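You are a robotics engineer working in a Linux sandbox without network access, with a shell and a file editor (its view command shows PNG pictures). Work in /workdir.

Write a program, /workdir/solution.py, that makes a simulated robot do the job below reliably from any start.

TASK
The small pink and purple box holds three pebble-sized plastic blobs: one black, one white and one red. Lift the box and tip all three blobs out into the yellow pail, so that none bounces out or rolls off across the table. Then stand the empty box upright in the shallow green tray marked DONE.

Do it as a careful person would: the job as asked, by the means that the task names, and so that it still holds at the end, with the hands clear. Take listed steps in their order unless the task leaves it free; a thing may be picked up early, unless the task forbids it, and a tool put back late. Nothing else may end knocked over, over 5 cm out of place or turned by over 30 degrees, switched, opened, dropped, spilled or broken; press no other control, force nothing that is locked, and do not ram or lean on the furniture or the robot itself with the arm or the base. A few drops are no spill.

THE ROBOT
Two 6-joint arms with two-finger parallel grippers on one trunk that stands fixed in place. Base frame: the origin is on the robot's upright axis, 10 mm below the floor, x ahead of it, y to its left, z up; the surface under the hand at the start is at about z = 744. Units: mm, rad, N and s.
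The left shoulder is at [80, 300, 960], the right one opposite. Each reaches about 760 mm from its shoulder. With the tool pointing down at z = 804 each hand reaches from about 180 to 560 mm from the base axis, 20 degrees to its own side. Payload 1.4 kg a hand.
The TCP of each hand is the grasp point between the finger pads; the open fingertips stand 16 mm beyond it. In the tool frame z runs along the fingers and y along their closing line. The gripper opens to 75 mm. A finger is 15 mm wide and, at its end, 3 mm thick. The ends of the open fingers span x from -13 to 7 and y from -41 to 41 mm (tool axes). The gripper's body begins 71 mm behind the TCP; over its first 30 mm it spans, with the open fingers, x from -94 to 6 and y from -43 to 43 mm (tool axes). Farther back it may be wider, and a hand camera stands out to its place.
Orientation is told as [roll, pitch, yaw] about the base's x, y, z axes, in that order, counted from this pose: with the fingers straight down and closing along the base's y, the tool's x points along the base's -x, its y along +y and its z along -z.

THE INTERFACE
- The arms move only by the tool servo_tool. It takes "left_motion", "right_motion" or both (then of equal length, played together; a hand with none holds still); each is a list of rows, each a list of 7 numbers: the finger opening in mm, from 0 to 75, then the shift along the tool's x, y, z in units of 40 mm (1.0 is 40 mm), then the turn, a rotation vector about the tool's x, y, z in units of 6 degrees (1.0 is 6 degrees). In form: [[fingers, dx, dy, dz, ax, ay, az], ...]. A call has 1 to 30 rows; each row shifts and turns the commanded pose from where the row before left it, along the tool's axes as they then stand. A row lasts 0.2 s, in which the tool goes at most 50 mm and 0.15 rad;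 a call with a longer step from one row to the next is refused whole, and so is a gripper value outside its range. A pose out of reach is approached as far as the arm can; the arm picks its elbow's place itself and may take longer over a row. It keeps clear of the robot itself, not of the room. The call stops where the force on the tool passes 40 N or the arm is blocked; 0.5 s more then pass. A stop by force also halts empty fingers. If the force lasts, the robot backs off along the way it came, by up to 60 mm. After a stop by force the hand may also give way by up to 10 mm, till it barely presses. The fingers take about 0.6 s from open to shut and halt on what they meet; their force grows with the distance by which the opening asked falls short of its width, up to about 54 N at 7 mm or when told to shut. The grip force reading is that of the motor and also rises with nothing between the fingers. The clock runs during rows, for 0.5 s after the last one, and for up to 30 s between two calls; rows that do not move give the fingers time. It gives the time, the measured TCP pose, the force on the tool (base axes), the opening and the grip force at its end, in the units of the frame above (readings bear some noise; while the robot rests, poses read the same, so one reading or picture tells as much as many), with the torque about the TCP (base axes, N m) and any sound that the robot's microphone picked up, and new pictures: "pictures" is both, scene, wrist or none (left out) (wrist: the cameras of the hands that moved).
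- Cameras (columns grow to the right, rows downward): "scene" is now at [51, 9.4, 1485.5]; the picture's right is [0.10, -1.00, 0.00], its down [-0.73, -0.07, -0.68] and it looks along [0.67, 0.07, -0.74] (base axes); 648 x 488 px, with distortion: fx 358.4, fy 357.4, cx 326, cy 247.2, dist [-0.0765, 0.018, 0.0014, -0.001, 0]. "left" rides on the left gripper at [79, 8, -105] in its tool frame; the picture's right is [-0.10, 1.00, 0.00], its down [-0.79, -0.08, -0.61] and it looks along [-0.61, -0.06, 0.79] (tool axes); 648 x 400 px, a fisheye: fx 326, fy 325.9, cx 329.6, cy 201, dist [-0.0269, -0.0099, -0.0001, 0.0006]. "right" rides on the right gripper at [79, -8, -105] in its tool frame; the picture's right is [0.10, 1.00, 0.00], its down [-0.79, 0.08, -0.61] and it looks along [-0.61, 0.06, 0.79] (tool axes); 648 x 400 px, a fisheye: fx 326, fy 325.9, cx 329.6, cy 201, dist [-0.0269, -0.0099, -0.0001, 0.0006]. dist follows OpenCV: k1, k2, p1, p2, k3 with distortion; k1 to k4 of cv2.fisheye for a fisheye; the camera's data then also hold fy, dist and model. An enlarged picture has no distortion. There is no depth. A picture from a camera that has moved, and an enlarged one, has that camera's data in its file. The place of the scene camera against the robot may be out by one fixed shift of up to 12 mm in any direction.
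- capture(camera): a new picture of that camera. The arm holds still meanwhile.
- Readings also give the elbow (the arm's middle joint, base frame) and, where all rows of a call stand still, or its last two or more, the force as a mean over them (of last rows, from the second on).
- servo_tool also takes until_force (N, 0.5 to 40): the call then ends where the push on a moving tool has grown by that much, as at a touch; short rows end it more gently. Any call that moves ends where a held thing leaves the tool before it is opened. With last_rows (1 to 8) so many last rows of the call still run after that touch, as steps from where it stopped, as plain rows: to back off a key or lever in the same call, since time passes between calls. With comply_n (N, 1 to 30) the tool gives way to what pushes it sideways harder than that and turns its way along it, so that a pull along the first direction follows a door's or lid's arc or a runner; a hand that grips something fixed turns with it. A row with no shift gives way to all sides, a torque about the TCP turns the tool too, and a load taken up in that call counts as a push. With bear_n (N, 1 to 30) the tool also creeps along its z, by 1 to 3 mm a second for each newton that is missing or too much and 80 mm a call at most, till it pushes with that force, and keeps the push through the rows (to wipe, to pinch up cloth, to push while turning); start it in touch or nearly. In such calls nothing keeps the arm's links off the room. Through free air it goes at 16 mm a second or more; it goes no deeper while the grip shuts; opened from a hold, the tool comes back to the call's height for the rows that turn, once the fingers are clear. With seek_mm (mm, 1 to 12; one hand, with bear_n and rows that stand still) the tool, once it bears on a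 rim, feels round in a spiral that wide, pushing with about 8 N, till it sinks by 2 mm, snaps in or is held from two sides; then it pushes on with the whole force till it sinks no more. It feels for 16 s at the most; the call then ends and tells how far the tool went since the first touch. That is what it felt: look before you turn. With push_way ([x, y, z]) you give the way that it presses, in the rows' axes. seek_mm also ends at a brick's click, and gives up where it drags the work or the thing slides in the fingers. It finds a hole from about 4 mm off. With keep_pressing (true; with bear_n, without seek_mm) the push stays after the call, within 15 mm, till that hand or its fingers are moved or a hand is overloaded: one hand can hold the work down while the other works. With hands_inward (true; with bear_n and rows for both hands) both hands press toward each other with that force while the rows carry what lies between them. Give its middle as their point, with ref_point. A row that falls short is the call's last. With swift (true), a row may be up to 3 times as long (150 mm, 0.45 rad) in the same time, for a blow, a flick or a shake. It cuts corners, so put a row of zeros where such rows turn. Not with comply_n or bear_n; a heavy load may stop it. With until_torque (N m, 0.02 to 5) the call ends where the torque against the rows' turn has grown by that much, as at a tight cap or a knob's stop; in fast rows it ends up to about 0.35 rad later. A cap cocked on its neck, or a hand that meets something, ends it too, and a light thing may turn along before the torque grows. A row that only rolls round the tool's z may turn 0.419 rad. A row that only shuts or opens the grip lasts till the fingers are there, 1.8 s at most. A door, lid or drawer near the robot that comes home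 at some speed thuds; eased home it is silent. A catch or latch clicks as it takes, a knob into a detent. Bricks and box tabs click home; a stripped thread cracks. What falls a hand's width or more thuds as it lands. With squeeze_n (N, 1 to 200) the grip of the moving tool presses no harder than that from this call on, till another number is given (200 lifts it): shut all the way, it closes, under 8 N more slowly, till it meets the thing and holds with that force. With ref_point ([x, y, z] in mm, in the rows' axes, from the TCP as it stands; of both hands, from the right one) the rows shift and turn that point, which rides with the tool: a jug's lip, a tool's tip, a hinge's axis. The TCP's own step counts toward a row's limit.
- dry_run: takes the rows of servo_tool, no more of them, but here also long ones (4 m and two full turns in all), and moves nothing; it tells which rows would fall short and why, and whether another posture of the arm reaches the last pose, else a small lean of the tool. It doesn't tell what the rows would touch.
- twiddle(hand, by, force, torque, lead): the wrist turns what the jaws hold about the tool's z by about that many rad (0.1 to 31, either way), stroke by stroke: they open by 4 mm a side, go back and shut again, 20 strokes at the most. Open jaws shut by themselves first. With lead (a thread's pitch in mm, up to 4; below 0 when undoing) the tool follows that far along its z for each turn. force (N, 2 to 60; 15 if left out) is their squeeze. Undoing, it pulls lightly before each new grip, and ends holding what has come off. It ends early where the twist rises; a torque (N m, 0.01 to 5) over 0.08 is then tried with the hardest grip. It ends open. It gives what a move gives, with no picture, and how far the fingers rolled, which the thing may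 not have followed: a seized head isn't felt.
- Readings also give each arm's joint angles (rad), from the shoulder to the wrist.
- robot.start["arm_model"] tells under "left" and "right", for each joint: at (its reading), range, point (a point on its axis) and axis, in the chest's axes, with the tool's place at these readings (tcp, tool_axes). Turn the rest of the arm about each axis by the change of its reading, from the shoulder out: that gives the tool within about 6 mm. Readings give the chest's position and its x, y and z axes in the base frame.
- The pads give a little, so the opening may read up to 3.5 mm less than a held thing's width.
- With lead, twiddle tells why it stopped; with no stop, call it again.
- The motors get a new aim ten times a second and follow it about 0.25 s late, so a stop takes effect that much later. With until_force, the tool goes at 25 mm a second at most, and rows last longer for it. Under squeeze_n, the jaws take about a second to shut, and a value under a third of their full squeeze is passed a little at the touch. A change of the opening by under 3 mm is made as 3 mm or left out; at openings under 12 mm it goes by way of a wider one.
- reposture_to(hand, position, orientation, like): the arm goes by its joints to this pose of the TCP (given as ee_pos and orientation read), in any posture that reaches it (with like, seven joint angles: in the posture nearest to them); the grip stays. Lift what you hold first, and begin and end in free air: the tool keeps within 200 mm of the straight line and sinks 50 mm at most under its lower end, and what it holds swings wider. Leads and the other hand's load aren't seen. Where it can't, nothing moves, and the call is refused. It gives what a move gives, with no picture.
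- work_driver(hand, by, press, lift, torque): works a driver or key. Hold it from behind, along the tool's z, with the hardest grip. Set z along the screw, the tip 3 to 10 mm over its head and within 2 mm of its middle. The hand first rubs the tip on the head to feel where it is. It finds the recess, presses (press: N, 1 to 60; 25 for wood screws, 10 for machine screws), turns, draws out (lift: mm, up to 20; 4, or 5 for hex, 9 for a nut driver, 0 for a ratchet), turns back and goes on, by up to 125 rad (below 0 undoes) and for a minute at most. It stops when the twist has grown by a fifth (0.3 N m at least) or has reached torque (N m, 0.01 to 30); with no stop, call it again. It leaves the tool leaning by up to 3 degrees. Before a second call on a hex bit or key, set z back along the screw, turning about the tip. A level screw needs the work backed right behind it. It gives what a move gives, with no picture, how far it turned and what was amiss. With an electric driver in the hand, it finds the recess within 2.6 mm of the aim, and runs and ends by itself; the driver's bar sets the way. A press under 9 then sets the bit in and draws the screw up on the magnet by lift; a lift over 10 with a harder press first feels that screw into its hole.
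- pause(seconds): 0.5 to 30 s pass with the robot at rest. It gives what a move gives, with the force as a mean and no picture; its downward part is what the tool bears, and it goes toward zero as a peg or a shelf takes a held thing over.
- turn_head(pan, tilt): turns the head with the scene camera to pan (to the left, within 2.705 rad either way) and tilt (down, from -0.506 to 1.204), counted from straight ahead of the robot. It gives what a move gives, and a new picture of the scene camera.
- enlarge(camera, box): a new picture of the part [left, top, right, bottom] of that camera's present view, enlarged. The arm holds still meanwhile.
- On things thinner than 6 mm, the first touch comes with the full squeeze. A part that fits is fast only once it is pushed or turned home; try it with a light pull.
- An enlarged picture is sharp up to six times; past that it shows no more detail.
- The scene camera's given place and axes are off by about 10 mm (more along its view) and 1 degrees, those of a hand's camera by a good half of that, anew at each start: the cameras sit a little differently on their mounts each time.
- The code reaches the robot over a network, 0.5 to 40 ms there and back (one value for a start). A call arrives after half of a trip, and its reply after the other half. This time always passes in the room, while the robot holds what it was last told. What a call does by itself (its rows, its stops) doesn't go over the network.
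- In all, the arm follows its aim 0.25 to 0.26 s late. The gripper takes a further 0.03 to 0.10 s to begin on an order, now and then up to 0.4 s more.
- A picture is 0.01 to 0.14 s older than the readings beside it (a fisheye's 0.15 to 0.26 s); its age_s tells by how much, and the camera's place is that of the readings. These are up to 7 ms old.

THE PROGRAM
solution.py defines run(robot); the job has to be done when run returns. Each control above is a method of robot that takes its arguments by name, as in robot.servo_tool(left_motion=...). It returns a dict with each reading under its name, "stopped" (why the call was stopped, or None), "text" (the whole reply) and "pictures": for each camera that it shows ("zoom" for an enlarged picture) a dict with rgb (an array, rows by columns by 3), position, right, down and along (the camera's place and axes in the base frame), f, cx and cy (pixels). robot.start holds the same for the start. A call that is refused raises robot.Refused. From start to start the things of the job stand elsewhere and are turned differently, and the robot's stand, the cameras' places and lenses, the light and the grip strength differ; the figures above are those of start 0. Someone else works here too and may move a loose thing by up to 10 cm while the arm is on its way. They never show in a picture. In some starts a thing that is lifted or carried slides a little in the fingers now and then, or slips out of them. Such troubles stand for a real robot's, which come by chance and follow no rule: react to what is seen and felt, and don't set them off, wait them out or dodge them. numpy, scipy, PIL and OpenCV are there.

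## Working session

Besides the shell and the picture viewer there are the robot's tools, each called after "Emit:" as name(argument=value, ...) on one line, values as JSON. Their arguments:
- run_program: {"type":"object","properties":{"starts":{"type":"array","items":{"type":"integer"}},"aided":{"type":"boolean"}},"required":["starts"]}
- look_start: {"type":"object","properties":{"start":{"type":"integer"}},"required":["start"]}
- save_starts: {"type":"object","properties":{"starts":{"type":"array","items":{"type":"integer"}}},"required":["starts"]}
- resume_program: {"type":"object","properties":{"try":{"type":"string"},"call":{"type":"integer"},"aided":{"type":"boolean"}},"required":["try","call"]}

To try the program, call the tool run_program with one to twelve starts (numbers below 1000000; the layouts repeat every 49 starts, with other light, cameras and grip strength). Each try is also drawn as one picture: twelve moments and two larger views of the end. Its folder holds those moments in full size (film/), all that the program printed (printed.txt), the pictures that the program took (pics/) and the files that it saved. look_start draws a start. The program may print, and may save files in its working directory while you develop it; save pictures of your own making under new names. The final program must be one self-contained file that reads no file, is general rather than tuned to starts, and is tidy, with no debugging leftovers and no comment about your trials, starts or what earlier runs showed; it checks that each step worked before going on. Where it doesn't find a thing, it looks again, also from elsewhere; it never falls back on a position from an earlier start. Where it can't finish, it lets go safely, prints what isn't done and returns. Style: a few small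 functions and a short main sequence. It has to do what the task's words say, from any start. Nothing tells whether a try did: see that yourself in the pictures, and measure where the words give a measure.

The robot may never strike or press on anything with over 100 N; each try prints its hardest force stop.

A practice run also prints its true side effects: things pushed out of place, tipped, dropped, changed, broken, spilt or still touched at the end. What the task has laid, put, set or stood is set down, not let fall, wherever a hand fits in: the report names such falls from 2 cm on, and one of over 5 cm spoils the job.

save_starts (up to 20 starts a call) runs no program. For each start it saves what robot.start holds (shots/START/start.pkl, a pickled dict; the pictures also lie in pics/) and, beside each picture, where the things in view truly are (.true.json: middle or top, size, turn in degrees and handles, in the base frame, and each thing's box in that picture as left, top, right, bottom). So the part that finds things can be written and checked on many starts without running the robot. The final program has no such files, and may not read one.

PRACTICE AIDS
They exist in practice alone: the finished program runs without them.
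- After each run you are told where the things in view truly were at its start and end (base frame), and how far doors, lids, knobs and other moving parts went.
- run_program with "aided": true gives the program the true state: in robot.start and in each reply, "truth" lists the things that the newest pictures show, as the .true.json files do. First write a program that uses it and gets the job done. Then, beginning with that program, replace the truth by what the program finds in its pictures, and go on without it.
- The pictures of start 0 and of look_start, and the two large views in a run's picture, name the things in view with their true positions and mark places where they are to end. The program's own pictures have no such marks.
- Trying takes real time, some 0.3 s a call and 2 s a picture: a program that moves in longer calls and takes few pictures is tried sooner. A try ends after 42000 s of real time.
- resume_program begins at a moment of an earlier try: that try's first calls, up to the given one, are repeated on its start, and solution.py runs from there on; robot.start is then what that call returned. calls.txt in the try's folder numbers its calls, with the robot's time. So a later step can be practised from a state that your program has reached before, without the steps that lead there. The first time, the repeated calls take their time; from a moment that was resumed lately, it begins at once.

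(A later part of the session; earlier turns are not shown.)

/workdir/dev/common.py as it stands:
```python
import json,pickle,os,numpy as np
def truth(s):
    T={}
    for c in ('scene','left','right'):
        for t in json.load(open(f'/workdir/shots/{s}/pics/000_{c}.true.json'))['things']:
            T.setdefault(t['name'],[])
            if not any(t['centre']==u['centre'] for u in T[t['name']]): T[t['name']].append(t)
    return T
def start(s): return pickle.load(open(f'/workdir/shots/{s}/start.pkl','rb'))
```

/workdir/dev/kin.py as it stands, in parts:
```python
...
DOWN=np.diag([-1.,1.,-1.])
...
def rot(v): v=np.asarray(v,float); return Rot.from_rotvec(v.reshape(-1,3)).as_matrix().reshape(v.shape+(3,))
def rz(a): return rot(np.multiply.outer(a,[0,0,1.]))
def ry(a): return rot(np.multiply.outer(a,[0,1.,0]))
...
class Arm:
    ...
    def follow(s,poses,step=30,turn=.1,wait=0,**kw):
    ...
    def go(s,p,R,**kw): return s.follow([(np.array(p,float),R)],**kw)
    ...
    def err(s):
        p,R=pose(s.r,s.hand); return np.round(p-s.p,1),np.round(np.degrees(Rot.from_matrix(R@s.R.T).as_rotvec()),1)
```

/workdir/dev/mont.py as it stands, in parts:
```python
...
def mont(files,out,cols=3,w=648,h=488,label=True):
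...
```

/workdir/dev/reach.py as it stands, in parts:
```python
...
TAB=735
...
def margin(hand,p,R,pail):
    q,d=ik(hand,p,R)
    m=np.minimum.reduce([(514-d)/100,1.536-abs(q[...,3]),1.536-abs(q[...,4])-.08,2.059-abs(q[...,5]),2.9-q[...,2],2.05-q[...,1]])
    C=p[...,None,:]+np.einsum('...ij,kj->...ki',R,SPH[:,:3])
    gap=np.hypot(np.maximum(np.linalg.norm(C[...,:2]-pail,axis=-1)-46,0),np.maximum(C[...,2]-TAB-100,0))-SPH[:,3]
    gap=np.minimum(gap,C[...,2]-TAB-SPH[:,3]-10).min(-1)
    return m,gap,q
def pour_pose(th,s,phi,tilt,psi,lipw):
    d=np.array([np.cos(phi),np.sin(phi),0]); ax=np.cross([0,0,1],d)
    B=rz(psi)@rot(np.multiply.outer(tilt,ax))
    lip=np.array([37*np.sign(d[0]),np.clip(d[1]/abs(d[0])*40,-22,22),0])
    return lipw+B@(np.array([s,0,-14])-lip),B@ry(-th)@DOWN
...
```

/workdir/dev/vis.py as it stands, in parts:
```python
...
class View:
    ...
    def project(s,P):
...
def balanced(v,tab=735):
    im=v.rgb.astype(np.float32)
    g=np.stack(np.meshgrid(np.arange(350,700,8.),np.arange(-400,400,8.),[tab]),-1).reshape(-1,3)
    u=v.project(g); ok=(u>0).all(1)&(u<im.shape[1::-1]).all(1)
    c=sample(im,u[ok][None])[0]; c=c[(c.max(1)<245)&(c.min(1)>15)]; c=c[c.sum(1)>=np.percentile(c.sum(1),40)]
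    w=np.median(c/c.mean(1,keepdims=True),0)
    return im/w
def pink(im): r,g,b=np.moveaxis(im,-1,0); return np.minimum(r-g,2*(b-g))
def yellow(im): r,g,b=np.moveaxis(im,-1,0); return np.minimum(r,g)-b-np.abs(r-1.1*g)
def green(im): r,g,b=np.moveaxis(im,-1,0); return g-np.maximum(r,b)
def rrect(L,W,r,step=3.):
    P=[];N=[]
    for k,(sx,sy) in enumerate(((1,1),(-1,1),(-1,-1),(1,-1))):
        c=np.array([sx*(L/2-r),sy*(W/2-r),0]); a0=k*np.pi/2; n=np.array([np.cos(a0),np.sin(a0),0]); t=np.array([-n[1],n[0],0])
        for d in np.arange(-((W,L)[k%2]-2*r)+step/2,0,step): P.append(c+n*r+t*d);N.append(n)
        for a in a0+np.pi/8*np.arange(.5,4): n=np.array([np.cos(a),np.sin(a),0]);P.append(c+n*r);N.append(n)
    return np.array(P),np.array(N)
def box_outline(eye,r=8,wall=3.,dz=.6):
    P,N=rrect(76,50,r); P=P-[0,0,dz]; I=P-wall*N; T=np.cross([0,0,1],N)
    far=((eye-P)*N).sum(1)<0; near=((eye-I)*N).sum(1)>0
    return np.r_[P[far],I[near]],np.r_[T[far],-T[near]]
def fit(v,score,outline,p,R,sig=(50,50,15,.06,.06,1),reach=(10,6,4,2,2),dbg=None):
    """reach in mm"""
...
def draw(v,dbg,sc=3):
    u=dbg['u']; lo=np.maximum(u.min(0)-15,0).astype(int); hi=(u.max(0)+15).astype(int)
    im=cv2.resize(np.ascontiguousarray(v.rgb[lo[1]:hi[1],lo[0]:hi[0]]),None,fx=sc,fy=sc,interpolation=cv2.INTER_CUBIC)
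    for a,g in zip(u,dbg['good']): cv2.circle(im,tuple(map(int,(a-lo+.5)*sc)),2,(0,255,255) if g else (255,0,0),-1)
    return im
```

View /workdir/dev/v.png

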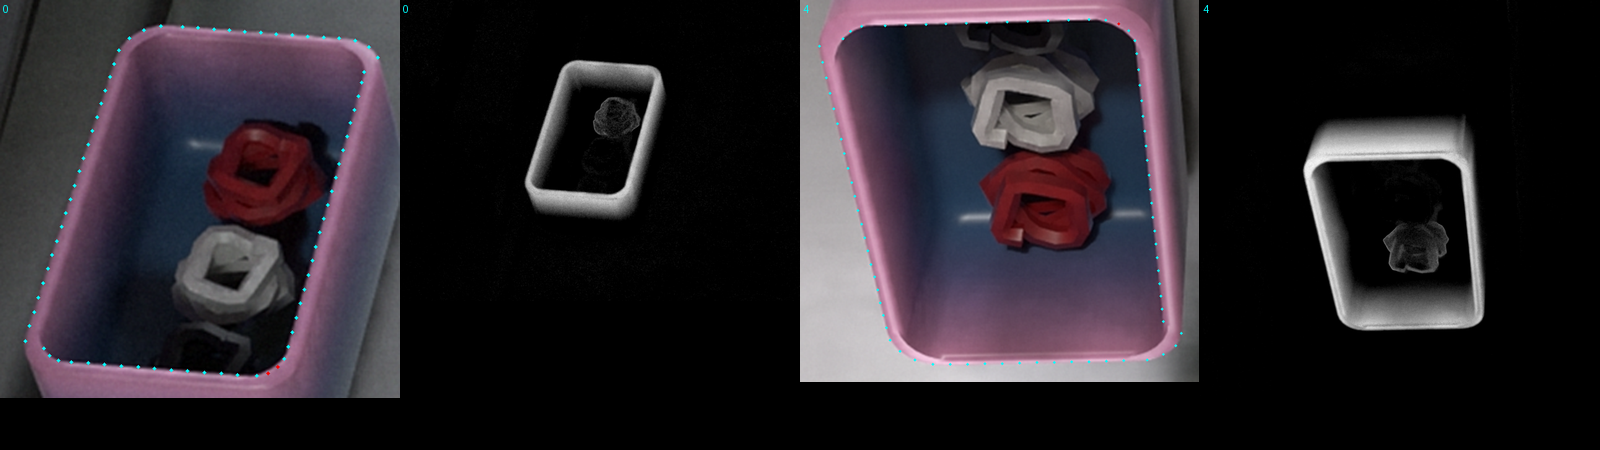

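```bash
cd /workdir/dev && cat >> vis.py <<'E'
def pail_outline(eye,top=42.,foot=35.,waist=40.,H=100.):
    a=np.radians(np.arange(0,360,5.)); N=np.c_[np.cos(a),np.sin(a),0*a]; T=np.cross([0,0,1],N)
    d=np.hypot(*eye[:2]); toward=N[:,:2]@eye[:2]
    far=toward<top-.25*d if eye[2]>0 else toward>top+.25*d
    slope=(waist-foot)/75; re=waist+slope*(eye[2]+25)
    near=toward>re
    P=[N[far]*top-[0,0,.5],N[near]*foot-[0,0,H-.7]]; TT=[T[far]*np.sign(eye[2]),T[near]]
    if d>re:
        h=np.arange(6,70,3.)
        for s in (1,-1):
            b=np.arctan2(eye[1],eye[0])+s*np.arccos(re/d); n=np.array([np.cos(b),np.sin(b),0]); g=n*slope+[0,0,1]
            P.append(n*foot-[0,0,H]+h[:,None]*g); TT.append(np.tile(s*g,(len(h),1)))
    return np.vstack(P),np.vstack(TT)
def tray_outline(eye,r=7,inset=0.):
    P,N=rrect(200,100,r,5); T=np.cross([0,0,1],N)
    far=((eye-P)*(N-[0,0,inset/30])).sum(1)<0
    return np.where(far[:,None],P-[0,0,.5],P-inset*N-[0,0,29.5]),T
E
cat > t.py <<'E'
from common import *; from vis import *; from kin import *; from mont import mont
np.set_printoptions(precision=2,suppress=True,linewidth=200)
o=pickle.load(open('../runs/004_start0/out.pkl','rb')); ims=[]
v=View(o[1]['pictures']['zoom']); im=balanced(v); S=yellow(im)
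for a in ((42,35,40),(42,36,40),(42,37,40),(42,36,39.5),(42,35.5,39.5),(42,36,39),(42,35.5,39),(42.5,36,39.5),(41.5,36,39.5)):
    d={}; p,R,q=fit(v,S,lambda e:pail_outline(e,*a),np.array([658,13,845.]),np.eye(3),sig=(50,50,30,.015,.015,1e-3),dbg=d); print(a,p,np.degrees(Rot.from_matrix(R).as_rotvec()),q,np.abs(d['r'][d['ok']]).mean())
    if a==(42,36,39.5): ims+=[(1,draw(v,d,2))]
v=View(o[2]['pictures']['zoom']); im=balanced(v); S=green(im)
for a in ((7,0),(7,1),(7,2),(7,3),(7,4),(5,2),(9,2)):
    d={}; p,R,q=fit(v,S,lambda e:tray_outline(e,*a),np.array([434,-219,774.]),rz(np.radians(98)),sig=(50,50,30,.015,.015,1),dbg=d); print(a,p,np.degrees(Rot.from_matrix(R).as_rotvec()),q,np.abs(d['r'][d['ok']]).mean())
    if a==(7,2): ims+=[(1,draw(v,d,2))]
for h in ('left','right'):
    E=0
    for s in range(49):
        g=np.log(cv2.GaussianBlur(start(s)['pictures'][h]['rgb'].mean(2),(0,0),1)+10); E=E+np.minimum(np.hypot(*np.gradient(g)),.12)
    ims.append((h,np.dstack([np.clip(E/49*3000,0,255).astype(np.uint8)]*3)))
mont(ims,'v.png',2,648,400)
E
python3 t.py
```

```text
(42, 35, 40) [630.14   8.27 875.41] [ 0.1  -0.08 -0.  ] 0.6697247706422018 0.37953947649101727
(42, 36, 40) [634.45   8.64 871.14] [-0.27 -0.06  0.  ] 0.5596330275229358 0.5046547204734813
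(42, 37, 40) [638.96   8.58 866.74] [-0.28 -0.01 -0.  ] 0.46296296296296297 0.5652504114431798
(42, 36, 39.5) [634.24   8.21 871.4 ] [ 0.06 -0.08 -0.  ] 0.5277777777777778 0.5179001398289473
(42, 35.5, 39.5) [631.79   8.72 873.68] [-0.21 -0.2  -0.  ] 0.5833333333333334 0.447712890854583
(42, 36, 39) [634.59   8.77 871.02] [-0.27 -0.05 -0.  ] 0.4722222222222222 0.5260245063659478
(42, 35.5, 39) [632.09   7.9  873.49] [ 0.38 -0.09  0.  ] 0.5321100917431193 0.4692915765297979
(42.5, 36, 39.5) [635.8    8.23 869.37] [ 0.09 -0.07 -0.  ] 0.5137614678899083 0.5068859570708607
(41.5, 36, 39.5) [632.98   8.8  873.09] [-0.37 -0.05 -0.  ] 0.5277777777777778 0.5181801700526479
(7, 0) [ 434.02 -221.63  761.08] [ 0.31  0.26 96.67] 0.8467741935483871 0.10549907601966611
(7, 1) [ 430.85 -219.86  765.79] [ 0.1  -0.36 96.78] 0.8387096774193549 0.12482048789245201
(7, 2) [ 427.41 -217.88  771.03] [-0.05 -0.95 96.89] 0.7741935483870968 0.1976451435285471
(7, 3) [ 423.93 -215.93  776.45] [ 0.03 -1.51 97.04] 0.7741935483870968 0.22813459805049613
(7, 4) [ 418.99 -213.55  785.78] [-0.08 -0.1  96.65] 0.6693548387096774 0.14182080889112125
(5, 2) [ 427.57 -218.07  770.67] [-0.16 -1.04 96.87] 0.75 0.1913391025982875
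(9, 2) [ 427.52 -218.01  770.81] [-0.23 -0.98 96.84] 0.85 0.11176439602298638
```

View /workdir/dev/v.png

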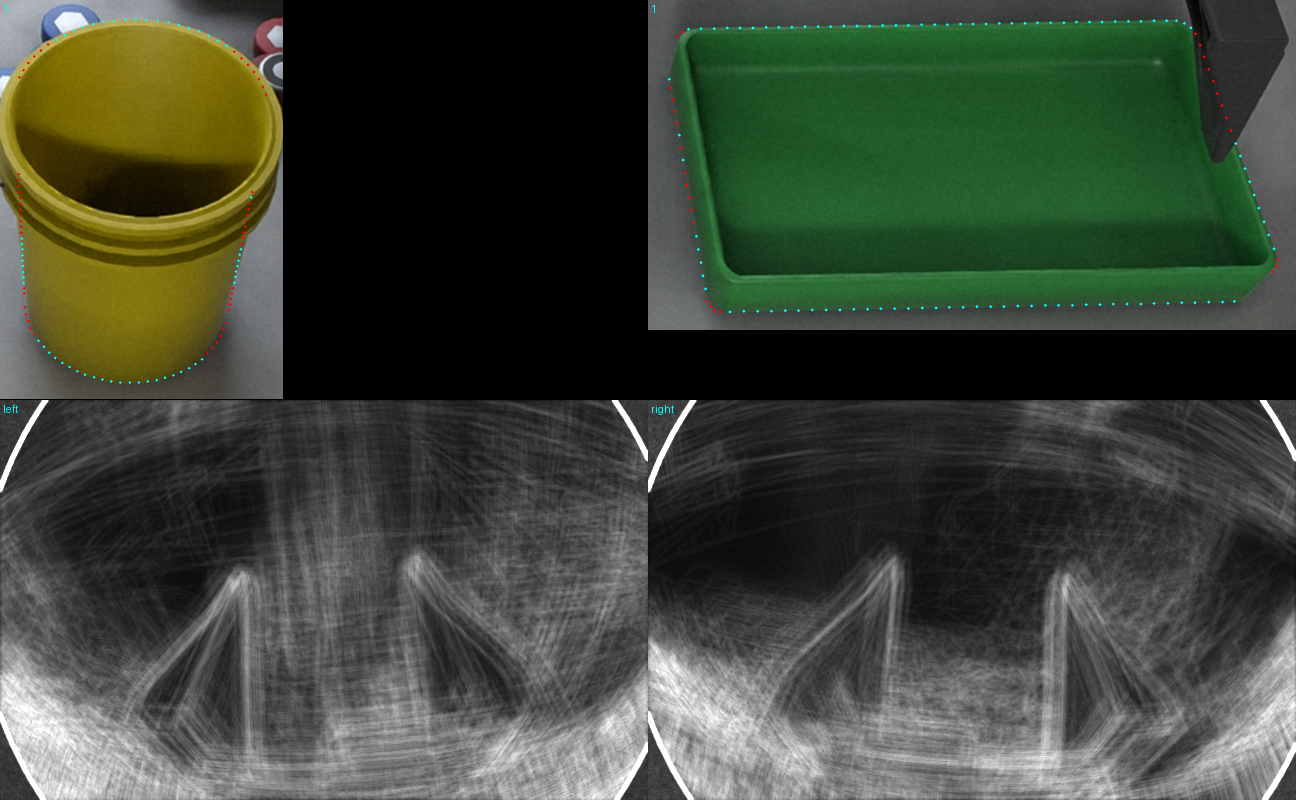

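```bash
cd /workdir/dev && cat > t.py <<'E'
from common import *; from vis import *; from kin import *; from mont import mont
np.set_printoptions(precision=2,suppress=True,linewidth=200)
o=pickle.load(open('../runs/004_start0/out.pkl','rb')); ims=[]
v=View(o[1]['pictures']['zoom']); im=balanced(v); S=yellow(im); res=[]
for top in (43,43.5,44):
  for foot in (33,34,35,36):
    for w in (39,40,41,42):
      a=(top,foot,w)
      d={}; p,R,q=fit(v,S,lambda e:pail_outline(e,*a),np.array([658,13,845.]),np.eye(3),sig=(50,50,30,.015,.015,1e-3),dbg=d); res.append((np.abs(d['r'][d['ok']]).mean(),a,p,q))
for r in sorted(res,key=lambda r:r[0])[:5]: print(r)
from reach import *
T=truth(17); pail=np.array(T['small pail'][0]['centre'][:2])
for phi in (0,45):
  for t in range(0,131,10):
    ps=np.arange(-180,180,3); p,R=pour_pose(np.radians(45),-15,np.radians(phi),np.radians(t+0*ps),np.radians(ps),np.array([*pail,TAB+125+38*max(np.cos(np.radians(t)),0)]))
    m,g,q=margin('left',p,R,pail); ok=(m>.03)&(g>8); e=np.flatnonzero(np.diff(np.r_[0,ok,0])); print(phi,t,ps[e-np.arange(len(e))%2])
E
python3 t.py
```

```text
(np.float64(0.1737881486254127), (44, 34, 42), array([633.54,   8.11, 870.55]), np.float64(0.822429906542056))
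(np.float64(0.20399490089150352), (43.5, 34, 42), array([632.64,   8.13, 871.98]), np.float64(0.794392523364486))
(np.float64(0.21312163565620482), (43.5, 34, 41), array([628.37,   8.23, 875.56]), np.float64(0.7870370370370371))
(np.float64(0.21577658312495396), (43, 34, 41), array([627.68,   8.21, 876.82]), np.float64(0.7870370370370371))
(np.float64(0.22055731423785127), (44, 34, 41), array([629.25,   8.13, 874.19]), np.float64(0.8240740740740741))
0 0 [-105   69]
0 10 [-108   72]
0 20 [-114   78]
0 30 [-126   87]
0 40 [-132   93]
0 50 [-135   99]
0 60 [-138  -84   48  102]
0 70 [-141  -96   60  102]
0 80 [-141 -102   66  105]
0 90 [-144 -108   69  105]
0 100 [-144 -114   75  105]
0 110 [-141 -117   81  105]
0 120 [-138 -123   87  102]
0 130 []
45 0 [-108   66]
45 10 [-102   75]
45 20 [-93  78]
45 30 [-81  78]
45 40 [-63  78]
45 50 [-45  78]
45 60 [-30  78]
45 70 [-18  78]
45 80 [-9 75]
45 90 [-3 69]
45 100 [  6  60 162 165]
45 110 [ 12  48 156 159]
45 120 [30 30]
45 130 []
```

```bash
cd /workdir/dev && sed -i 's/def box_outline(eye,r=8,wall=3.,dz=.6)/def box_outline(eye,r=9,wall=2.8,dz=.6)/' vis.py && cat > mk.sh <<'E'
cd /workdir/dev; (cat kin.py; grep -v '^from kin' vis.py; cat $1) > ../solution.py
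E
cat > e1.py <<'E'
import pickle
np.set_printoptions(precision=1,suppress=True,linewidth=200)
def tr(r,n): return [t for t in r['truth'] if t['name']==n]
def zoom(robot,v,cam,P,rad):
    u=v.project(P); w=max(v.f[0]*rad/np.linalg.norm(P-v.p),41)
    return robot.enlarge(camera=cam,box=[int(max(u[0]-w,0)),int(max(u[1]-w,0)),int(min(u[0]+w,647)),int(min(u[1]+w,v.rgb.shape[0]-1))])
def run(robot):
    L=Arm(robot,'left'); out={}
    b=tr(robot.start,'small printed box')[0]; bp=np.array(b['centre'])+[0,0,19]; bR=rz(np.radians(b['yaw'])); tab=b['foot_top_z'][0]
    pail=np.array(tr(robot.start,'small pail')[0]['centre']); print(bp,b['yaw'],pail)
    sv=View(robot.turn_head(pan=0.1,tilt=0.95)['pictures']['scene'])
    out['pail']=zoom(robot,sv,'scene',pail,80)
    L.go(L.p+[0,0,30],L.R)
    for th,off in ((10,[-15,0,70]),(25,[-20,0,45]),(42,[-25,0,50]),(42,[-15,0,25]),(42,[-15,0,-12])):
        r=L.go(bp+bR@off,bR@ry(-np.radians(th))@DOWN,wait=2,pictures='wrist',step=15); out[th,off[2]]=r
        v=View(r['pictures']['left']); p,R,q=fit(v,pink(balanced(v)),box_outline,bp,bR,reach=(15,10,6,4,2,2))
        print(th,p,np.degrees(Rot.from_matrix(R).as_rotvec()),round(q,2),L.err())
        if q>.6 and off[2]>0: bp,bR=p,R
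    L.g=0; r=L.follow([],wait=5,squeeze_n=25,pictures='both'); print(r['left_opening'],r['left_grasp_force'])
    r=L.go(L.p+[0,0,130],L.R,step=15,pictures='both'); print(r['left_opening'],tr(r,'small printed box'))
    phi=0 if b['yaw']>6.5 else 30
    d=np.array([np.cos(np.radians(phi)),np.sin(np.radians(phi)),0]); lip=np.array([37,22*(phi>0),0])
    for t in [0,20,40,60,70,80,90,95,100,105,110,115,120,124,90,45,0]:
        psi=np.interp(t,[0,60,90,120],[50,70,85,92]) if phi==0 else np.interp(t,[0,90,120],[40,45,52])
        B=rz(np.radians(psi))@rot(np.radians(t)*np.cross([0,0,1],d))
        lw=pail+[0,0,50+25+38*max(np.cos(np.radians(t)),0)]
        r=L.go(lw+B@([-15,0,-12]-lip),B@ry(-np.radians(42))@DOWN,step=15,turn=.05,wait=4,pictures='wrist')
        z=zoom(robot,sv,'scene',pail+[0,0,45],120); out['t',t,r['time_s']]=(r,z)
        bt=tr(z,'small printed box')
        print(t,L.err(),lw+B@([0,0,-19]-lip),bt and (bt[0]['centre'],bt[0]['tilt']),[x['centre'] for x in tr(z,'purge blob')],[l for l in r['text'].split('\n') if 'sound' in l or 'heard' in l])
    pickle.dump(out,open('out.pkl','wb'))
E
sh mk.sh e1.py
```

```text
(no output)
```

Emit:
run_program(starts=[17,14], aided=true)

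```text
start 17: the program ran to its end; ended at 62 s after 44 calls; force stops 0; side effects: shoe box is still touched; picture: runs/006_start17/film.png
truly, at the start (base frame, mm): small printed box middle [433.0, 322.0, 753.0], turned 7.0 degrees; small pail middle [478.0, 158.0, 784.0], turned 22.0 degrees; purge blob middle [433.0, 321.0, 745.0], turned -83.0 degrees; purge blob middle [456.0, 324.0, 745.0], turned -83.0 degrees; purge blob middle [412.0, 319.0, 745.0], turned -83.0 degrees; print tray middle [520.0, -52.0, 749.0], turned 61.0 degrees; open printer console cover middle [435.0, 461.0, 820.0], turned to -0.0 degrees (shut 0.0, open 150.0); small pail wire handle middle [488.0, 134.0, 790.0], turned to -0.0 degrees (shut 0.0, open 138.0); doll shoe middle [574.0, 422.0, 770.0], turned -83.0 degrees; printed tray middle [603.0, 428.0, 765.0], turned -77.0 degrees; flexi lizard middle [644.0, -275.0, 742.0], turned -83.0 degrees; green flexi lizard first link middle [641.0, -246.0, 739.0], turned to 0.0 degrees (shut 0.0, open 28.0); green flexi lizard second link middle [638.0, -225.0, 739.0], turned to -0.0 degrees (shut 0.0, open 28.0); green flexi lizard third link middle [636.0, -204.0, 738.0], turned to -0.0 degrees (shut 0.0, open 28.0); doll shoe middle [633.0, 435.0, 770.0], turned -83.0 degrees; green flexi lizard fourth link middle [634.0, -183.0, 738.0], turned to 0.0 degrees (shut 0.0, open 28.0)
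truly, at the end (base frame, mm): small printed box middle [449.0, 125.0, 877.0], turned 51.0 degrees; small pail middle [478.0, 158.0, 784.0], turned 22.0 degrees; purge blob middle [445.0, 340.0, 741.0], turned -92.0 degrees; print tray middle [520.0, -52.0, 749.0], turned 61.0 degrees; small pail wire handle middle [488.0, 134.0, 790.0], turned to -0.0 degrees (shut 0.0, open 138.0); flexi lizard middle [644.0, -275.0, 742.0], turned -83.0 degrees; green flexi lizard first link middle [641.0, -246.0, 739.0], turned to 0.0 degrees (shut 0.0, open 28.0); green flexi lizard second link middle [638.0, -225.0, 739.0], turned to -0.0 degrees (shut 0.0, open 28.0); green flexi lizard third link middle [636.0, -204.0, 738.0], turned to -0.0 degrees (shut 0.0, open 28.0); green flexi lizard fourth link middle [634.0, -183.0, 738.0], turned to 0.0 degrees (shut 0.0, open 28.0); blue fidget spinner ball bearing middle [718.0, 124.0, 746.0], slid to 0.0 (shut 0.0, open 7.0); green flexi lizard fifth link middle [631.0, -162.0, 737.0], turned to -0.0 degrees (shut 0.0, open 28.0); fidget spinner middle [724.0, 125.0, 738.0], turned -83.0 degrees; red fidget spinner ball bearing middle [728.0, 39.0, 746.0], slid to 0.0 (shut 0.0, open 7.0); open printer start button middle [459.0, 436.0, 806.0], slid to -0.0 (shut 0.0, open 3.0); fidget spinner middle [734.0, 40.0, 738.0], turned -83.0 degrees
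truly, parts that move: open printer console cover turns from 0 (shut) to 150 (open) degrees: -0 at the start, -0 to -0 on the way, -0 at the end; small pail wire handle turns from 0 (shut) to 138 (open) degrees: -0 at the start, -0 to -0 on the way, -0 at the end; green flexi lizard first link turns from 0 (shut) to 28 (open) degrees: 0 at the start, 0 to 0 on the way, 0 at the end; green flexi lizard second link turns from 0 (shut) to 28 (open) degrees: -0 at the start, -0 to -0 on the way, -0 at the end; green flexi lizard third link turns from 0 (shut) to 28 (open) degrees: -0 at the start, -0 to -0 on the way, -0 at the end; green flexi lizard fourth link turns from 0 (shut) to 28 (open) degrees: 0 at the start, 0 to 0 on the way, 0 at the end; green flexi lizard fifth link turns from 0 (shut) to 28 (open) degrees: -0 at the start, -0 to -0 on the way, -0 at the end; open printer print head slides from 0 (shut) to 150 (open) mm: 148 at the start, 148 to 148 on the way, 148 at the end
1. ]), array([-0.2, -0.2,  0.2]))
49.3 22.3
49.3 [{'name': 'small printed box', 'centre': [428.0, 324.0, 874.0], 'size': [76.0, 50.0, 38.0], 'yaw': 7.0, 'tilt': 1, 'foot_top_z': [854.0, 894.0]}]
0 (array([-1.7, -0.7, -1.3]), array([-0.4,  0.3, -0.3])) [454.2 129.7 878. ] ([448.0, 124.0, 881.0], 1) [] []
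20 (array([-2.2, -0.2, -0.5]), array([ 0.2, -0.3, -0.3])) [455.3 123.5 889.5] ([450.0, 117.0, 895.0], 19) [[452.0, 119.0, 885.0], [442.0, 104.0, 892.0]] []
40 (array([-0.8, -1.3,  1. ]), array([ 0.1, -0.6,  0. ])) [459.8 121.8 897.3] ([458.0, 117.0, 905.0], 39) [[458.0, 116.0, 895.0], [465.0, 130.0, 883.0]] []
60 (array([-1. , -0.8,  1.3]), array([ 0.8, -0.6,  0.2])) [466.  125.2 900.5] ([465.0, 124.0, 908.0], 58) [] []
70 (array([ 0.9, -0.6,  3.1]), array([ 0.4, -0.5, -0.1])) [470.1 128.5 900.3] ([471.0, 129.0, 910.0], 69) [] []
80 (array([-1.5, -0.7,  0.2]), array([ 0.7, -0.3, -0.4])) [473.6 133.2 898.7] ([472.0, 135.0, 905.0], 79) [] []
90 (array([ 0.3, -0.6,  1.3]), array([ 1. , -0.7, -0.3])) [476.3 139.1 896. ] ([476.0, 142.0, 903.0], 88) [] []
95 (array([ 1.6, -0.5,  1.5]), array([ 0.9, -0.5,  0.1])) [477.  142.3 897.5] ([478.0, 146.0, 904.0], 93) [] []
100 (array([ 1.1, -0.5,  0.7]), array([ 1. , -0.2, -0. ])) [477.4 145.7 898.7] ([477.0, 149.0, 904.0], 98) [] []
105 (array([ 0.2, -2.1, -1. ]), array([ 0.7, -0. , -0.4])) [477.8 149.2 899.7] ([476.0, 152.0, 903.0], 104) [] []
110 (array([ 0.9, -1.3,  0.7]), array([ 1.1, -0.4, -0.4])) [478.  152.8 900.3] ([477.0, 156.0, 904.0], 108) [] []
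115 (array([-0.2, -1.6, -0.6]), array([ 1.2, -0.3, -0.5])) [478.  156.4 900.6] ([475.0, 160.0, 903.0], 113) [[481.0, 159.0, 746.0], [468.0, 140.0, 748.0], [458.0, 341.0, 748.0]] ['heard: thud, thud']
120 (array([-1.7, -2. , -1.9]), array([ 0.8,  0.2, -0.5])) [477.9 160.  900.5] ([473.0, 163.0, 901.0], 119) [[480.0, 160.0, 745.0], [472.0, 139.0, 747.0], [445.0, 340.0, 741.0]] []
124 (array([-2.5, -2.4, -0.7]), array([ 0.9, -0.1, -0.6])) [477.8 162.9 900.3] ([472.0, 166.0, 901.0], 123) [[480.0, 160.0, 745.0], [472.0, 139.0, 747.0], [445.0, 340.0, 741.0]] []
90 (array([-1.1,  2. , -9.4]), array([-0.4,  0.8,  0.1])) [476.3 139.1 896. ] ([475.0, 146.0, 892.0], 90) [[480.0, 160.0, 745.0], [445.0, 340.0, 741.0]] []
45 (array([-0.2,  1.5, -1.8]), array([-0.2,  0.4, -0. ])) [461.3 122.1 898.6] ([461.0, 123.0, 903.0], 45) [[445.0, 340.0, 741.0]] []
0 (array([-0.9, -0.4, -4.3]), array([-0.4,  1. ,  0.1])) [454.2 129.7 878. ] ([449.0, 125.0, 877.0], 1) [[445.0, 340.0, 741.0]] []

start 14: the program ran to its end; ended at 60 s after 44 calls; force stops 0; side effects: shoe box is still touched; picture: runs/006_start14/film.png
truly, at the start (base frame, mm): small printed box middle [476.0, 217.0, 759.0], turned -4.0 degrees; small pail middle [521.0, 86.0, 791.0], turned 46.0 degrees; purge blob middle [476.0, 217.0, 751.0], turned -94.0 degrees; purge blob middle [499.0, 215.0, 751.0], turned -94.0 degrees; purge blob middle [455.0, 218.0, 751.0], turned -94.0 degrees; print tray middle [446.0, -300.0, 755.0], turned -9.0 degrees; open printer console cover middle [504.0, 354.0, 827.0], turned to -0.0 degrees (shut 0.0, open 150.0); open printer start button middle [524.0, 325.0, 812.0], slid to -0.0 (shut 0.0, open 3.0); open printer file dial middle [516.0, 370.0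, 798.0], turned to 0.0 degrees (shut 0.0, open 120.0); open printer stop button middle [524.0, 325.0, 785.0], slid to -0.0 (shut 0.0, open 3.0); green flexi lizard fourth link middle [579.0, -316.0, 744.0], turned to 0.0 degrees (shut 0.0, open 28.0); green flexi lizard third link middle [578.0, -337.0, 745.0], turned to -0.0 degrees (shut 0.0, open 28.0); green flexi lizard fifth link middle [581.0, -295.0, 744.0], turned to -0.0 degrees (shut 0.0, open 28.0); green flexi lizard second link middle [576.0, -358.0, 745.0], turned to -0.0 degrees (shut 0.0, open 28.0); green flexi lizard first link middle [575.0, -379.0, 746.0], turned to 0.0 degrees (shut 0.0, open 28.0); flexi lizard middle [573.0, -408.0, 749.0], turned -94.0 degrees
truly, at the end (base frame, mm): small printed box middle [495.0, 46.0, 881.0], turned 38.0 degrees; small pail middle [521.0, 86.0, 791.0], turned 46.0 degrees; purge blob middle [450.0, 116.0, 750.0], turned -5.0 degrees; purge blob middle [891.0, 70.0, 749.0], turned 143.0 degrees; print tray middle [446.0, -300.0, 755.0], turned -9.0 degrees; small pail wire handle middle [540.0, 68.0, 797.0], turned to -0.0 degrees (shut 0.0, open 138.0); green flexi lizard fourth link middle [579.0, -316.0, 744.0], turned to 0.0 degrees (shut 0.0, open 28.0); green flexi lizard third link middle [578.0, -337.0, 745.0], turned to -0.0 degrees (shut 0.0, open 28.0); green flexi lizard fifth link middle [581.0, -295.0, 744.0], turned to -0.0 degrees (shut 0.0, open 28.0); green flexi lizard second link middle [576.0, -358.0, 745.0], turned to -0.0 degrees (shut 0.0, open 28.0); green flexi lizard first link middle [575.0, -379.0, 746.0], turned to 0.0 degrees (shut 0.0, open 28.0); blue fidget spinner ball bearing middle [719.0, -30.0, 752.0], slid to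 0.0 (shut 0.0, open 7.0); fidget spinner middle [726.0, -31.0, 745.0], turned -94.0 degrees; open printer start button middle [524.0, 325.0, 812.0], slid to -0.0 (shut 0.0, open 3.0); open printer stop button middle [524.0, 325.0, 785.0], slid to -0.0 (shut 0.0, open 3.0); doll shoe middle [634.0, 289.0, 776.0], turned -94.0 degrees
truly, parts that move: open printer console cover turns from 0 (shut) to 150 (open) degrees: -0 at the start, -0 to -0 on the way, -0 at the end; open printer start button slides from 0 (shut) to 3 (open) mm: -0 at the start, -0 to -0 on the way, -0 at the end; open printer file dial turns from 0 (shut) to 120 (open) degrees: 0 at the start, 0 to 0 on the way, 0 at the end; open printer stop button slides from 0 (shut) to 3 (open) mm: -0 at the start, -0 to -0 on the way, -0 at the end; green flexi lizard fourth link turns from 0 (shut) to 28 (open) degrees: 0 at the start, 0 to 0 on the way, 0 at the end; green flexi lizard third link turns from 0 (shut) to 28 (open) degrees: -0 at the start, -0 to -0 on the way, -0 at the end; green flexi lizard fifth link turns from 0 (shut) to 28 (open) degrees: -0 at the start, -0 to -0 on the way, -0 at the end; green flexi lizard second link turns from 0 (shut) to 28 (open) degrees: -0 at the start, -0 to -0 on the way, -0 at the end
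-13.5] 0.97 (array([-1.4, -1.5,  3. ]), array([-0. , -0.1,  0.3]))
49.6 22.0
49.6 [{'name': 'small printed box', 'centre': [472.0, 214.0, 876.0], 'size': [76.0, 50.0, 38.0], 'yaw': -5.0, 'tilt': 1, 'foot_top_z': [856.0, 896.0]}]
0 (array([-1.5, -0.2,  2.1]), array([-0.7,  0.1,  0.1])) [506.8  45.4 885. ] ([496.0, 42.0, 888.0], 3) [[479.0, 30.0, 880.0]] []
20 (array([-2.7, -0.9, -7.3]), array([ 0.8,  0.5, -0.3])) [506.3  41.4 898.6] ([492.0, 37.0, 894.0], 18) [[493.0, 41.0, 884.0], [479.0, 29.0, 890.0]] []
40 (array([-2.7, -0.1, -8.4]), array([ 1.1,  0.8, -0.1])) [507.7  42.8 908.2] ([495.0, 42.0, 904.0], 38) [[494.0, 43.0, 893.0], [508.0, 52.0, 883.0]] []
60 (array([-0.8,  0. , -6.2]), array([ 0.9,  0.2, -0.3])) [510.6  49.5 912.8] ([501.0, 51.0, 912.0], 58) [] []
70 (array([-1.6, -0.3, -2.9]), array([ 0.8, -0.1, -0.2])) [512.5  54.6 912.9] ([504.0, 56.0, 916.0], 68) [] []
80 (array([-0.6, -0.8,  2.5]), array([ 0.8, -0.9,  0.1])) [514.5  60.6 911.7] ([509.0, 63.0, 920.0], 78) [] []
90 (array([ 0.4, -0.5,  3.2]), array([ 1.1, -0.7, -0.1])) [516.6  67.5 909. ] ([513.0, 71.0, 918.0], 88) [] []
95 (array([-0.1, -0.6,  3.2]), array([ 1. , -0.7, -0.2])) [517.9  71.1 910.5] ([516.0, 75.0, 919.0], 93) [] []
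100 (array([ 0.6, -1.5,  2.3]), array([ 1. , -0.9, -0. ])) [519.1  74.9 911.7] ([519.0, 79.0, 919.0], 98) [] []
105 (array([ 1. , -2.2,  1.9]), array([ 0.6, -0.6,  0.2])) [520.1  78.8 912.5] ([521.0, 82.0, 918.0], 104) [] []
110 (array([ 1.2, -2.3,  3.1]), array([ 0.7, -0.6,  0.4])) [521.   82.8 912.9] ([523.0, 87.0, 919.0], 108) [[450.0, 116.0, 750.0], [524.0, 86.0, 889.0]] ['heard: thud']
115 (array([ 2.2, -2.7,  3.7]), array([ 0.4, -0.6,  0.3])) [521.7  86.9 913. ] ([527.0, 91.0, 919.0], 114) [[450.0, 116.0, 750.0]] []
120 (array([ 1.5, -3.6,  4. ]), array([ 3.5, -1.2, -0.6])) [522.3  90.9 912.8] ([527.0, 95.0, 918.0], 116) [[450.0, 116.0, 750.0]] []
124 (array([-1.4, -2.3,  2.7]), array([ 6.5, -0.8, -1.5])) [522.7  94.2 912.3] ([525.0, 99.0, 916.0], 117) [[450.0, 116.0, 750.0], [891.0, 70.0, 749.0]] []
90 (array([ -4. ,   1. , -11.7]), array([ 5.9,  0.6, -1.4])) [516.6  67.5 909. ] ([510.0, 76.0, 902.0], 84) [[450.0, 116.0, 750.0], [502.0, 86.0, 751.0]] []
45 (array([-3.3,  0.9, -2.3]), array([ 5.6, -1.1, -1.7])) [508.3  44.  909.9] ([497.0, 47.0, 912.0], 36) [[450.0, 116.0, 750.0], [891.0, 70.0, 749.0]] []
0 (array([-3.8,  3.1, -4.6]), array([ 5.1, -0.1, -1.8])) [506.8  45.4 885. ] ([495.0, 46.0, 881.0], 9) [[450.0, 116.0, 750.0], [891.0, 70.0, 749.0]] []
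```

```bash
cd /workdir/dev && cat > t.py <<'E'
from common import *; from mont import mont
ims=[]
for s in (17,14):
    o=pickle.load(open(f'../runs/006_start{s}/out.pkl','rb'))
    for k,x in o.items():
        if k[0]=='t' and k[1] in (105,110,115,120): ims.append((k,x[1]['pictures']['zoom']['rgb'])); print(k,[t['centre'] for t in x[0]['truth'] if 'blob' in t['name']],[t['centre'] for t in x[1]['truth'] if 'blob' in t['name']],[(a,b) for a,b in x[0].items() if a=='heard'])
mont(ims,'v.png',4,420,320)
E
python3 t.py; head -7 ../runs/006_start17/printed.txt ../runs/006_start14/printed.txt
```

```text
('t', 105, 41.1) [] [] []
('t', 110, 42.9) [] [] []
('t', 115, 44.7) [[481.0, 160.0, 747.0], [465.0, 141.0, 749.0]] [[481.0, 159.0, 746.0], [468.0, 140.0, 748.0], [458.0, 341.0, 748.0]] [('heard', 'thud, thud')]
('t', 120, 46.5) [[480.0, 160.0, 745.0], [472.0, 139.0, 747.0], [445.0, 340.0, 741.0]] [[480.0, 160.0, 745.0], [472.0, 139.0, 747.0], [445.0, 340.0, 741.0]] []
('t', 105, 41.0) [] [] []
('t', 110, 42.8) [[450.0, 116.0, 750.0], [524.0, 86.0, 889.0]] [[450.0, 116.0, 750.0], [524.0, 86.0, 889.0]] [('heard', 'thud')]
('t', 115, 44.5) [[450.0, 116.0, 750.0]] [[450.0, 116.0, 750.0]] []
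('t', 120, 45.5) [[450.0, 116.0, 750.0]] [[450.0, 116.0, 750.0]] []
==> ../runs/006_start17/printed.txt <==
[433. 322. 772.] 7.0 [478. 158. 784.]
10 [434.1 324.  764.3] [0.7 1.4 6.5] 1.0 (array([ 0.9, -1.8,  1.5]), array([-0.1, -0.2, -0.6]))
25 [436.4 323.1 764.4] [0.1 1.  6.1] 0.99 (array([-0.4,  0.1, -2. ]), array([-0.1,  0.7,  0.1]))
42 [438.6 323.3 764.9] [0.2 1.  6.3] 0.99 (array([-1.4,  0.5, -1.7]), array([-0.4,  0.4,  0.2]))
42 [439.7 323.3 764.5] [0.5 1.2 5.9] 0.91 (array([-6. , -0.4, -1.8]), array([-0.2,  0.7, -0. ]))
42 [439.7 319.6 761.2] [ 0.4  7.7 25.2] 0.83 (array([-0.5,  0.1,  1. ]), array([-0.2, -0.2,  0.2]))
49.3 22.3

==> ../runs/006_start14/printed.txt <==
[476. 217. 778.] -4.0 [521.  86. 791.]
10 [484.5 209.9 772.5] [-1.5 -1.5 -4.1] 0.99 (array([ 1.1, -0.2,  2.5]), array([-0.6, -0.4, -0.2]))
25 [484.9 210.5 776.8] [-1.4 -2.4 -4.1] 0.96 (array([-2.4,  0.3, -5. ]), array([-0.1,  0.9, -0.1]))
42 [486.4 210.  782.8] [-0.8 -2.4 -4.4] 0.96 (array([-1. , -0.1, -3.1]), array([-0.3,  0.9,  0. ]))
42 [491.4 211.3 779.8] [-2.  -3.  -5.1] 0.88 (array([-4.2,  0.5,  0.2]), array([-0.4,  0.4,  0.1]))
42 [521.5 200.4 775.7] [ -1.5   3.6 -13.5] 0.97 (array([-1.4, -1.5,  3. ]), array([-0. , -0.1,  0.3]))
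49.6 22.0
```

View /workdir/dev/v.png

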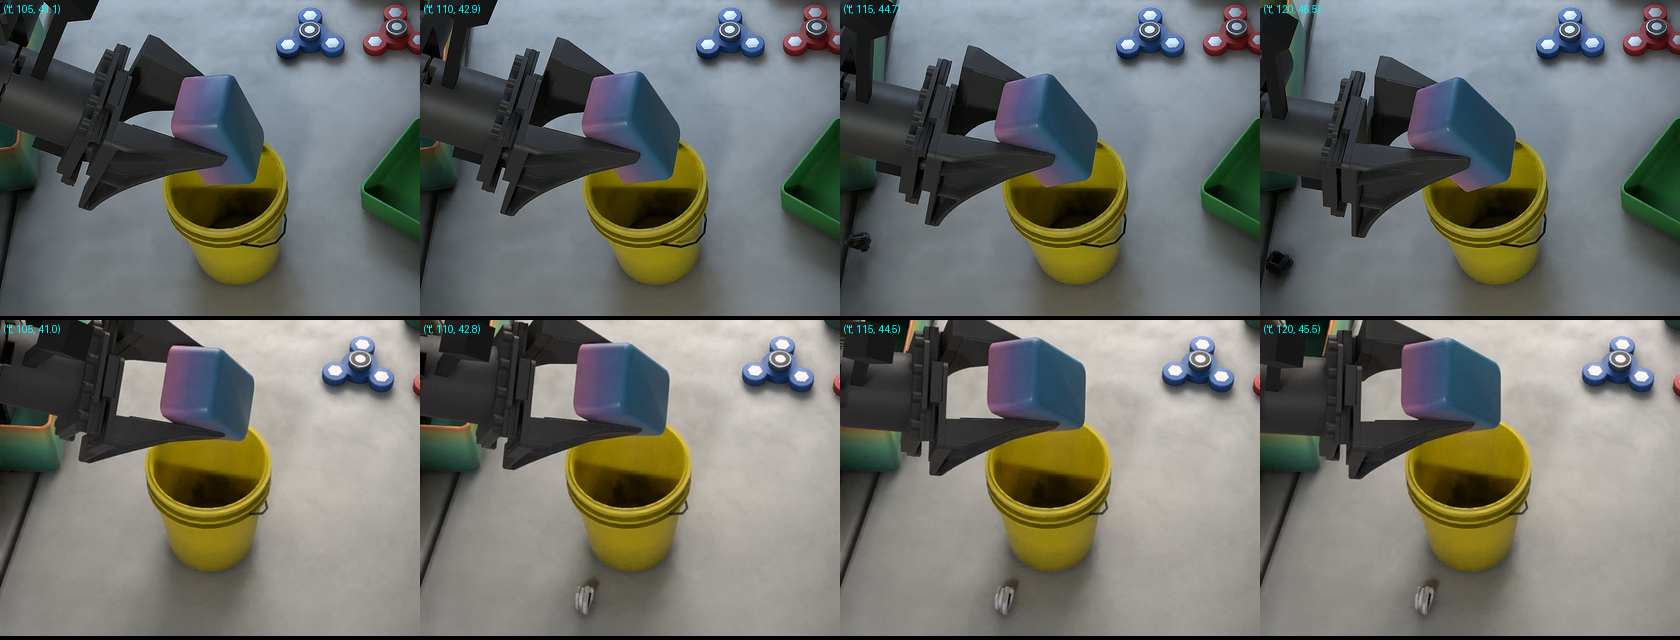

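```bash
cd /workdir/dev && cat > e2.py <<'E'
import pickle,time
np.set_printoptions(precision=1,suppress=True,linewidth=200)
def tr(r,n): return [t for t in r['truth'] if t['name']==n]
def run(robot):
    L=Arm(robot,'left'); out=[]
    b=tr(robot.start,'small printed box')[0]; bp=np.array(b['centre'])+[5,1,14]; bR=rz(np.radians(b['yaw']))
    pail=np.array(tr(robot.start,'small pail')[0]['centre'])
    L.go(L.p+[0,0,30],L.R)
    for th,off in ((10,[-15,0,70]),(42,[-25,0,50]),(42,[-15,0,25]),(42,[-15,0,-12])):
        r=L.go(bp+bR@off,bR@ry(-np.radians(th))@DOWN,step=15)
    L.g=0; r=L.follow([],wait=5,squeeze_n=25)
    r=L.go(L.p+[0,0,130],L.R,step=15)
    d=np.array([1,0,0]); lip=np.array([37,0,0])
    for t in [0,10,15,20,25,30,35,40,60,80,90,95,100,103,105,*np.arange(106,121,1.)]:
        psi=np.interp(t,[0,60,90,120],[50,70,85,92])
        B=rz(np.radians(psi))@rot(np.radians(t)*np.cross([0,0,1],d))
        lw=pail+[0,-18,50+12+38*max(np.cos(np.radians(t)),0)]
        r=L.go(lw+B@([-15,0,-12]-lip),B@ry(-np.radians(42))@DOWN,step=15,turn=.05)
        out.append((t,r['time_s'],r['truth']))
        if t>105:
            for i in range(100):
                time.sleep(.01); z=robot.dry_run(left_motion=[[0]*7]); out.append((t,None,z['truth']))
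    pickle.dump(out,open('out.pkl','wb'))
E
sh mk.sh e2.py
```

```text
(no output)
```

Emit:
run_program(starts=[17], aided=true)

```text
start 17: the program ran to its end; ended at 106 s after 1537 calls; force stops 0; side effects: shoe box tipped; shoe box is still touched; picture: runs/007_start17/film.png
truly, at the start (base frame, mm): small printed box middle [433.0, 322.0, 753.0], turned 7.0 degrees; small pail middle [478.0, 158.0, 784.0], turned 22.0 degrees; purge blob middle [433.0, 321.0, 745.0], turned -83.0 degrees; purge blob middle [456.0, 324.0, 745.0], turned -83.0 degrees; purge blob middle [412.0, 319.0, 745.0], turned -83.0 degrees; print tray middle [520.0, -52.0, 749.0], turned 61.0 degrees; open printer console cover middle [435.0, 461.0, 820.0], turned to -0.0 degrees (shut 0.0, open 150.0); small pail wire handle middle [488.0, 134.0, 790.0], turned to -0.0 degrees (shut 0.0, open 138.0); doll shoe middle [574.0, 422.0, 770.0], turned -83.0 degrees; printed tray middle [603.0, 428.0, 765.0], turned -77.0 degrees; flexi lizard middle [644.0, -275.0, 742.0], turned -83.0 degrees; green flexi lizard first link middle [641.0, -246.0, 739.0], turned to 0.0 degrees (shut 0.0, open 28.0); green flexi lizard second link middle [638.0, -225.0, 739.0], turned to -0.0 degrees (shut 0.0, open 28.0); green flexi lizard third link middle [636.0, -204.0, 738.0], turned to -0.0 degrees (shut 0.0, open 28.0); doll shoe middle [633.0, 435.0, 770.0], turned -83.0 degrees; green flexi lizard fourth link middle [634.0, -183.0, 738.0], turned to 0.0 degrees (shut 0.0, open 28.0)
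truly, at the end (base frame, mm): small printed box middle [477.0, 141.0, 890.0], turned -86.0 degrees; small pail middle [478.0, 158.0, 784.0], turned 22.0 degrees; purge blob middle [464.0, 173.0, 745.0], turned -172.0 degrees; purge blob middle [464.0, 153.0, 745.0], turned 106.0 degrees; purge blob middle [490.0, 177.0, 747.0], turned -10.0 degrees; print tray middle [520.0, -52.0, 749.0], turned 61.0 degrees; small pail wire handle middle [488.0, 134.0, 790.0], turned to -0.0 degrees (shut 0.0, open 138.0); blue fidget spinner ball bearing middle [718.0, 124.0, 746.0], slid to 0.0 (shut 0.0, open 7.0); flexi lizard middle [644.0, -275.0, 742.0], turned -83.0 degrees; green flexi lizard first link middle [641.0, -246.0, 739.0], turned to 0.0 degrees (shut 0.0, open 28.0); fidget spinner middle [724.0, 125.0, 738.0], turned -83.0 degrees; green flexi lizard second link middle [638.0, -225.0, 739.0], turned to -0.0 degrees (shut 0.0, open 28.0); green flexi lizard third link middle [636.0, -204.0, 738.0], turned to -0.0 degrees (shut 0.0, open 28.0); green flexi lizard fourth link middle [634.0, -183.0, 738.0], turned to 0.0 degrees (shut 0.0, open 28.0); green flexi lizard fifth link middle [631.0, -162.0, 737.0], turned to -0.0 degrees (shut 0.0, open 28.0); red fidget spinner ball bearing middle [728.0, 39.0, 746.0], slid to 0.0 (shut 0.0, open 7.0)
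truly, parts that move: open printer console cover turns from 0 (shut) to 150 (open) degrees: -0 at the start, -0 to -0 on the way, -0 at the end; small pail wire handle turns from 0 (shut) to 138 (open) degrees: -0 at the start, -0 to -0 on the way, -0 at the end; green flexi lizard first link turns from 0 (shut) to 28 (open) degrees: 0 at the start, 0 to 0 on the way, 0 at the end; green flexi lizard second link turns from 0 (shut) to 28 (open) degrees: -0 at the start, -0 to -0 on the way, -0 at the end; green flexi lizard third link turns from 0 (shut) to 28 (open) degrees: -0 at the start, -0 to -0 on the way, -0 at the end; green flexi lizard fourth link turns from 0 (shut) to 28 (open) degrees: 0 at the start, 0 to 0 on the way, 0 at the end; green flexi lizard fifth link turns from 0 (shut) to 28 (open) degrees: -0 at the start, -0 to -0 on the way, -0 at the end; open printer print head slides from 0 (shut) to 150 (open) mm: 148 at the start, 148 to 148 on the way, 148 at the end
```

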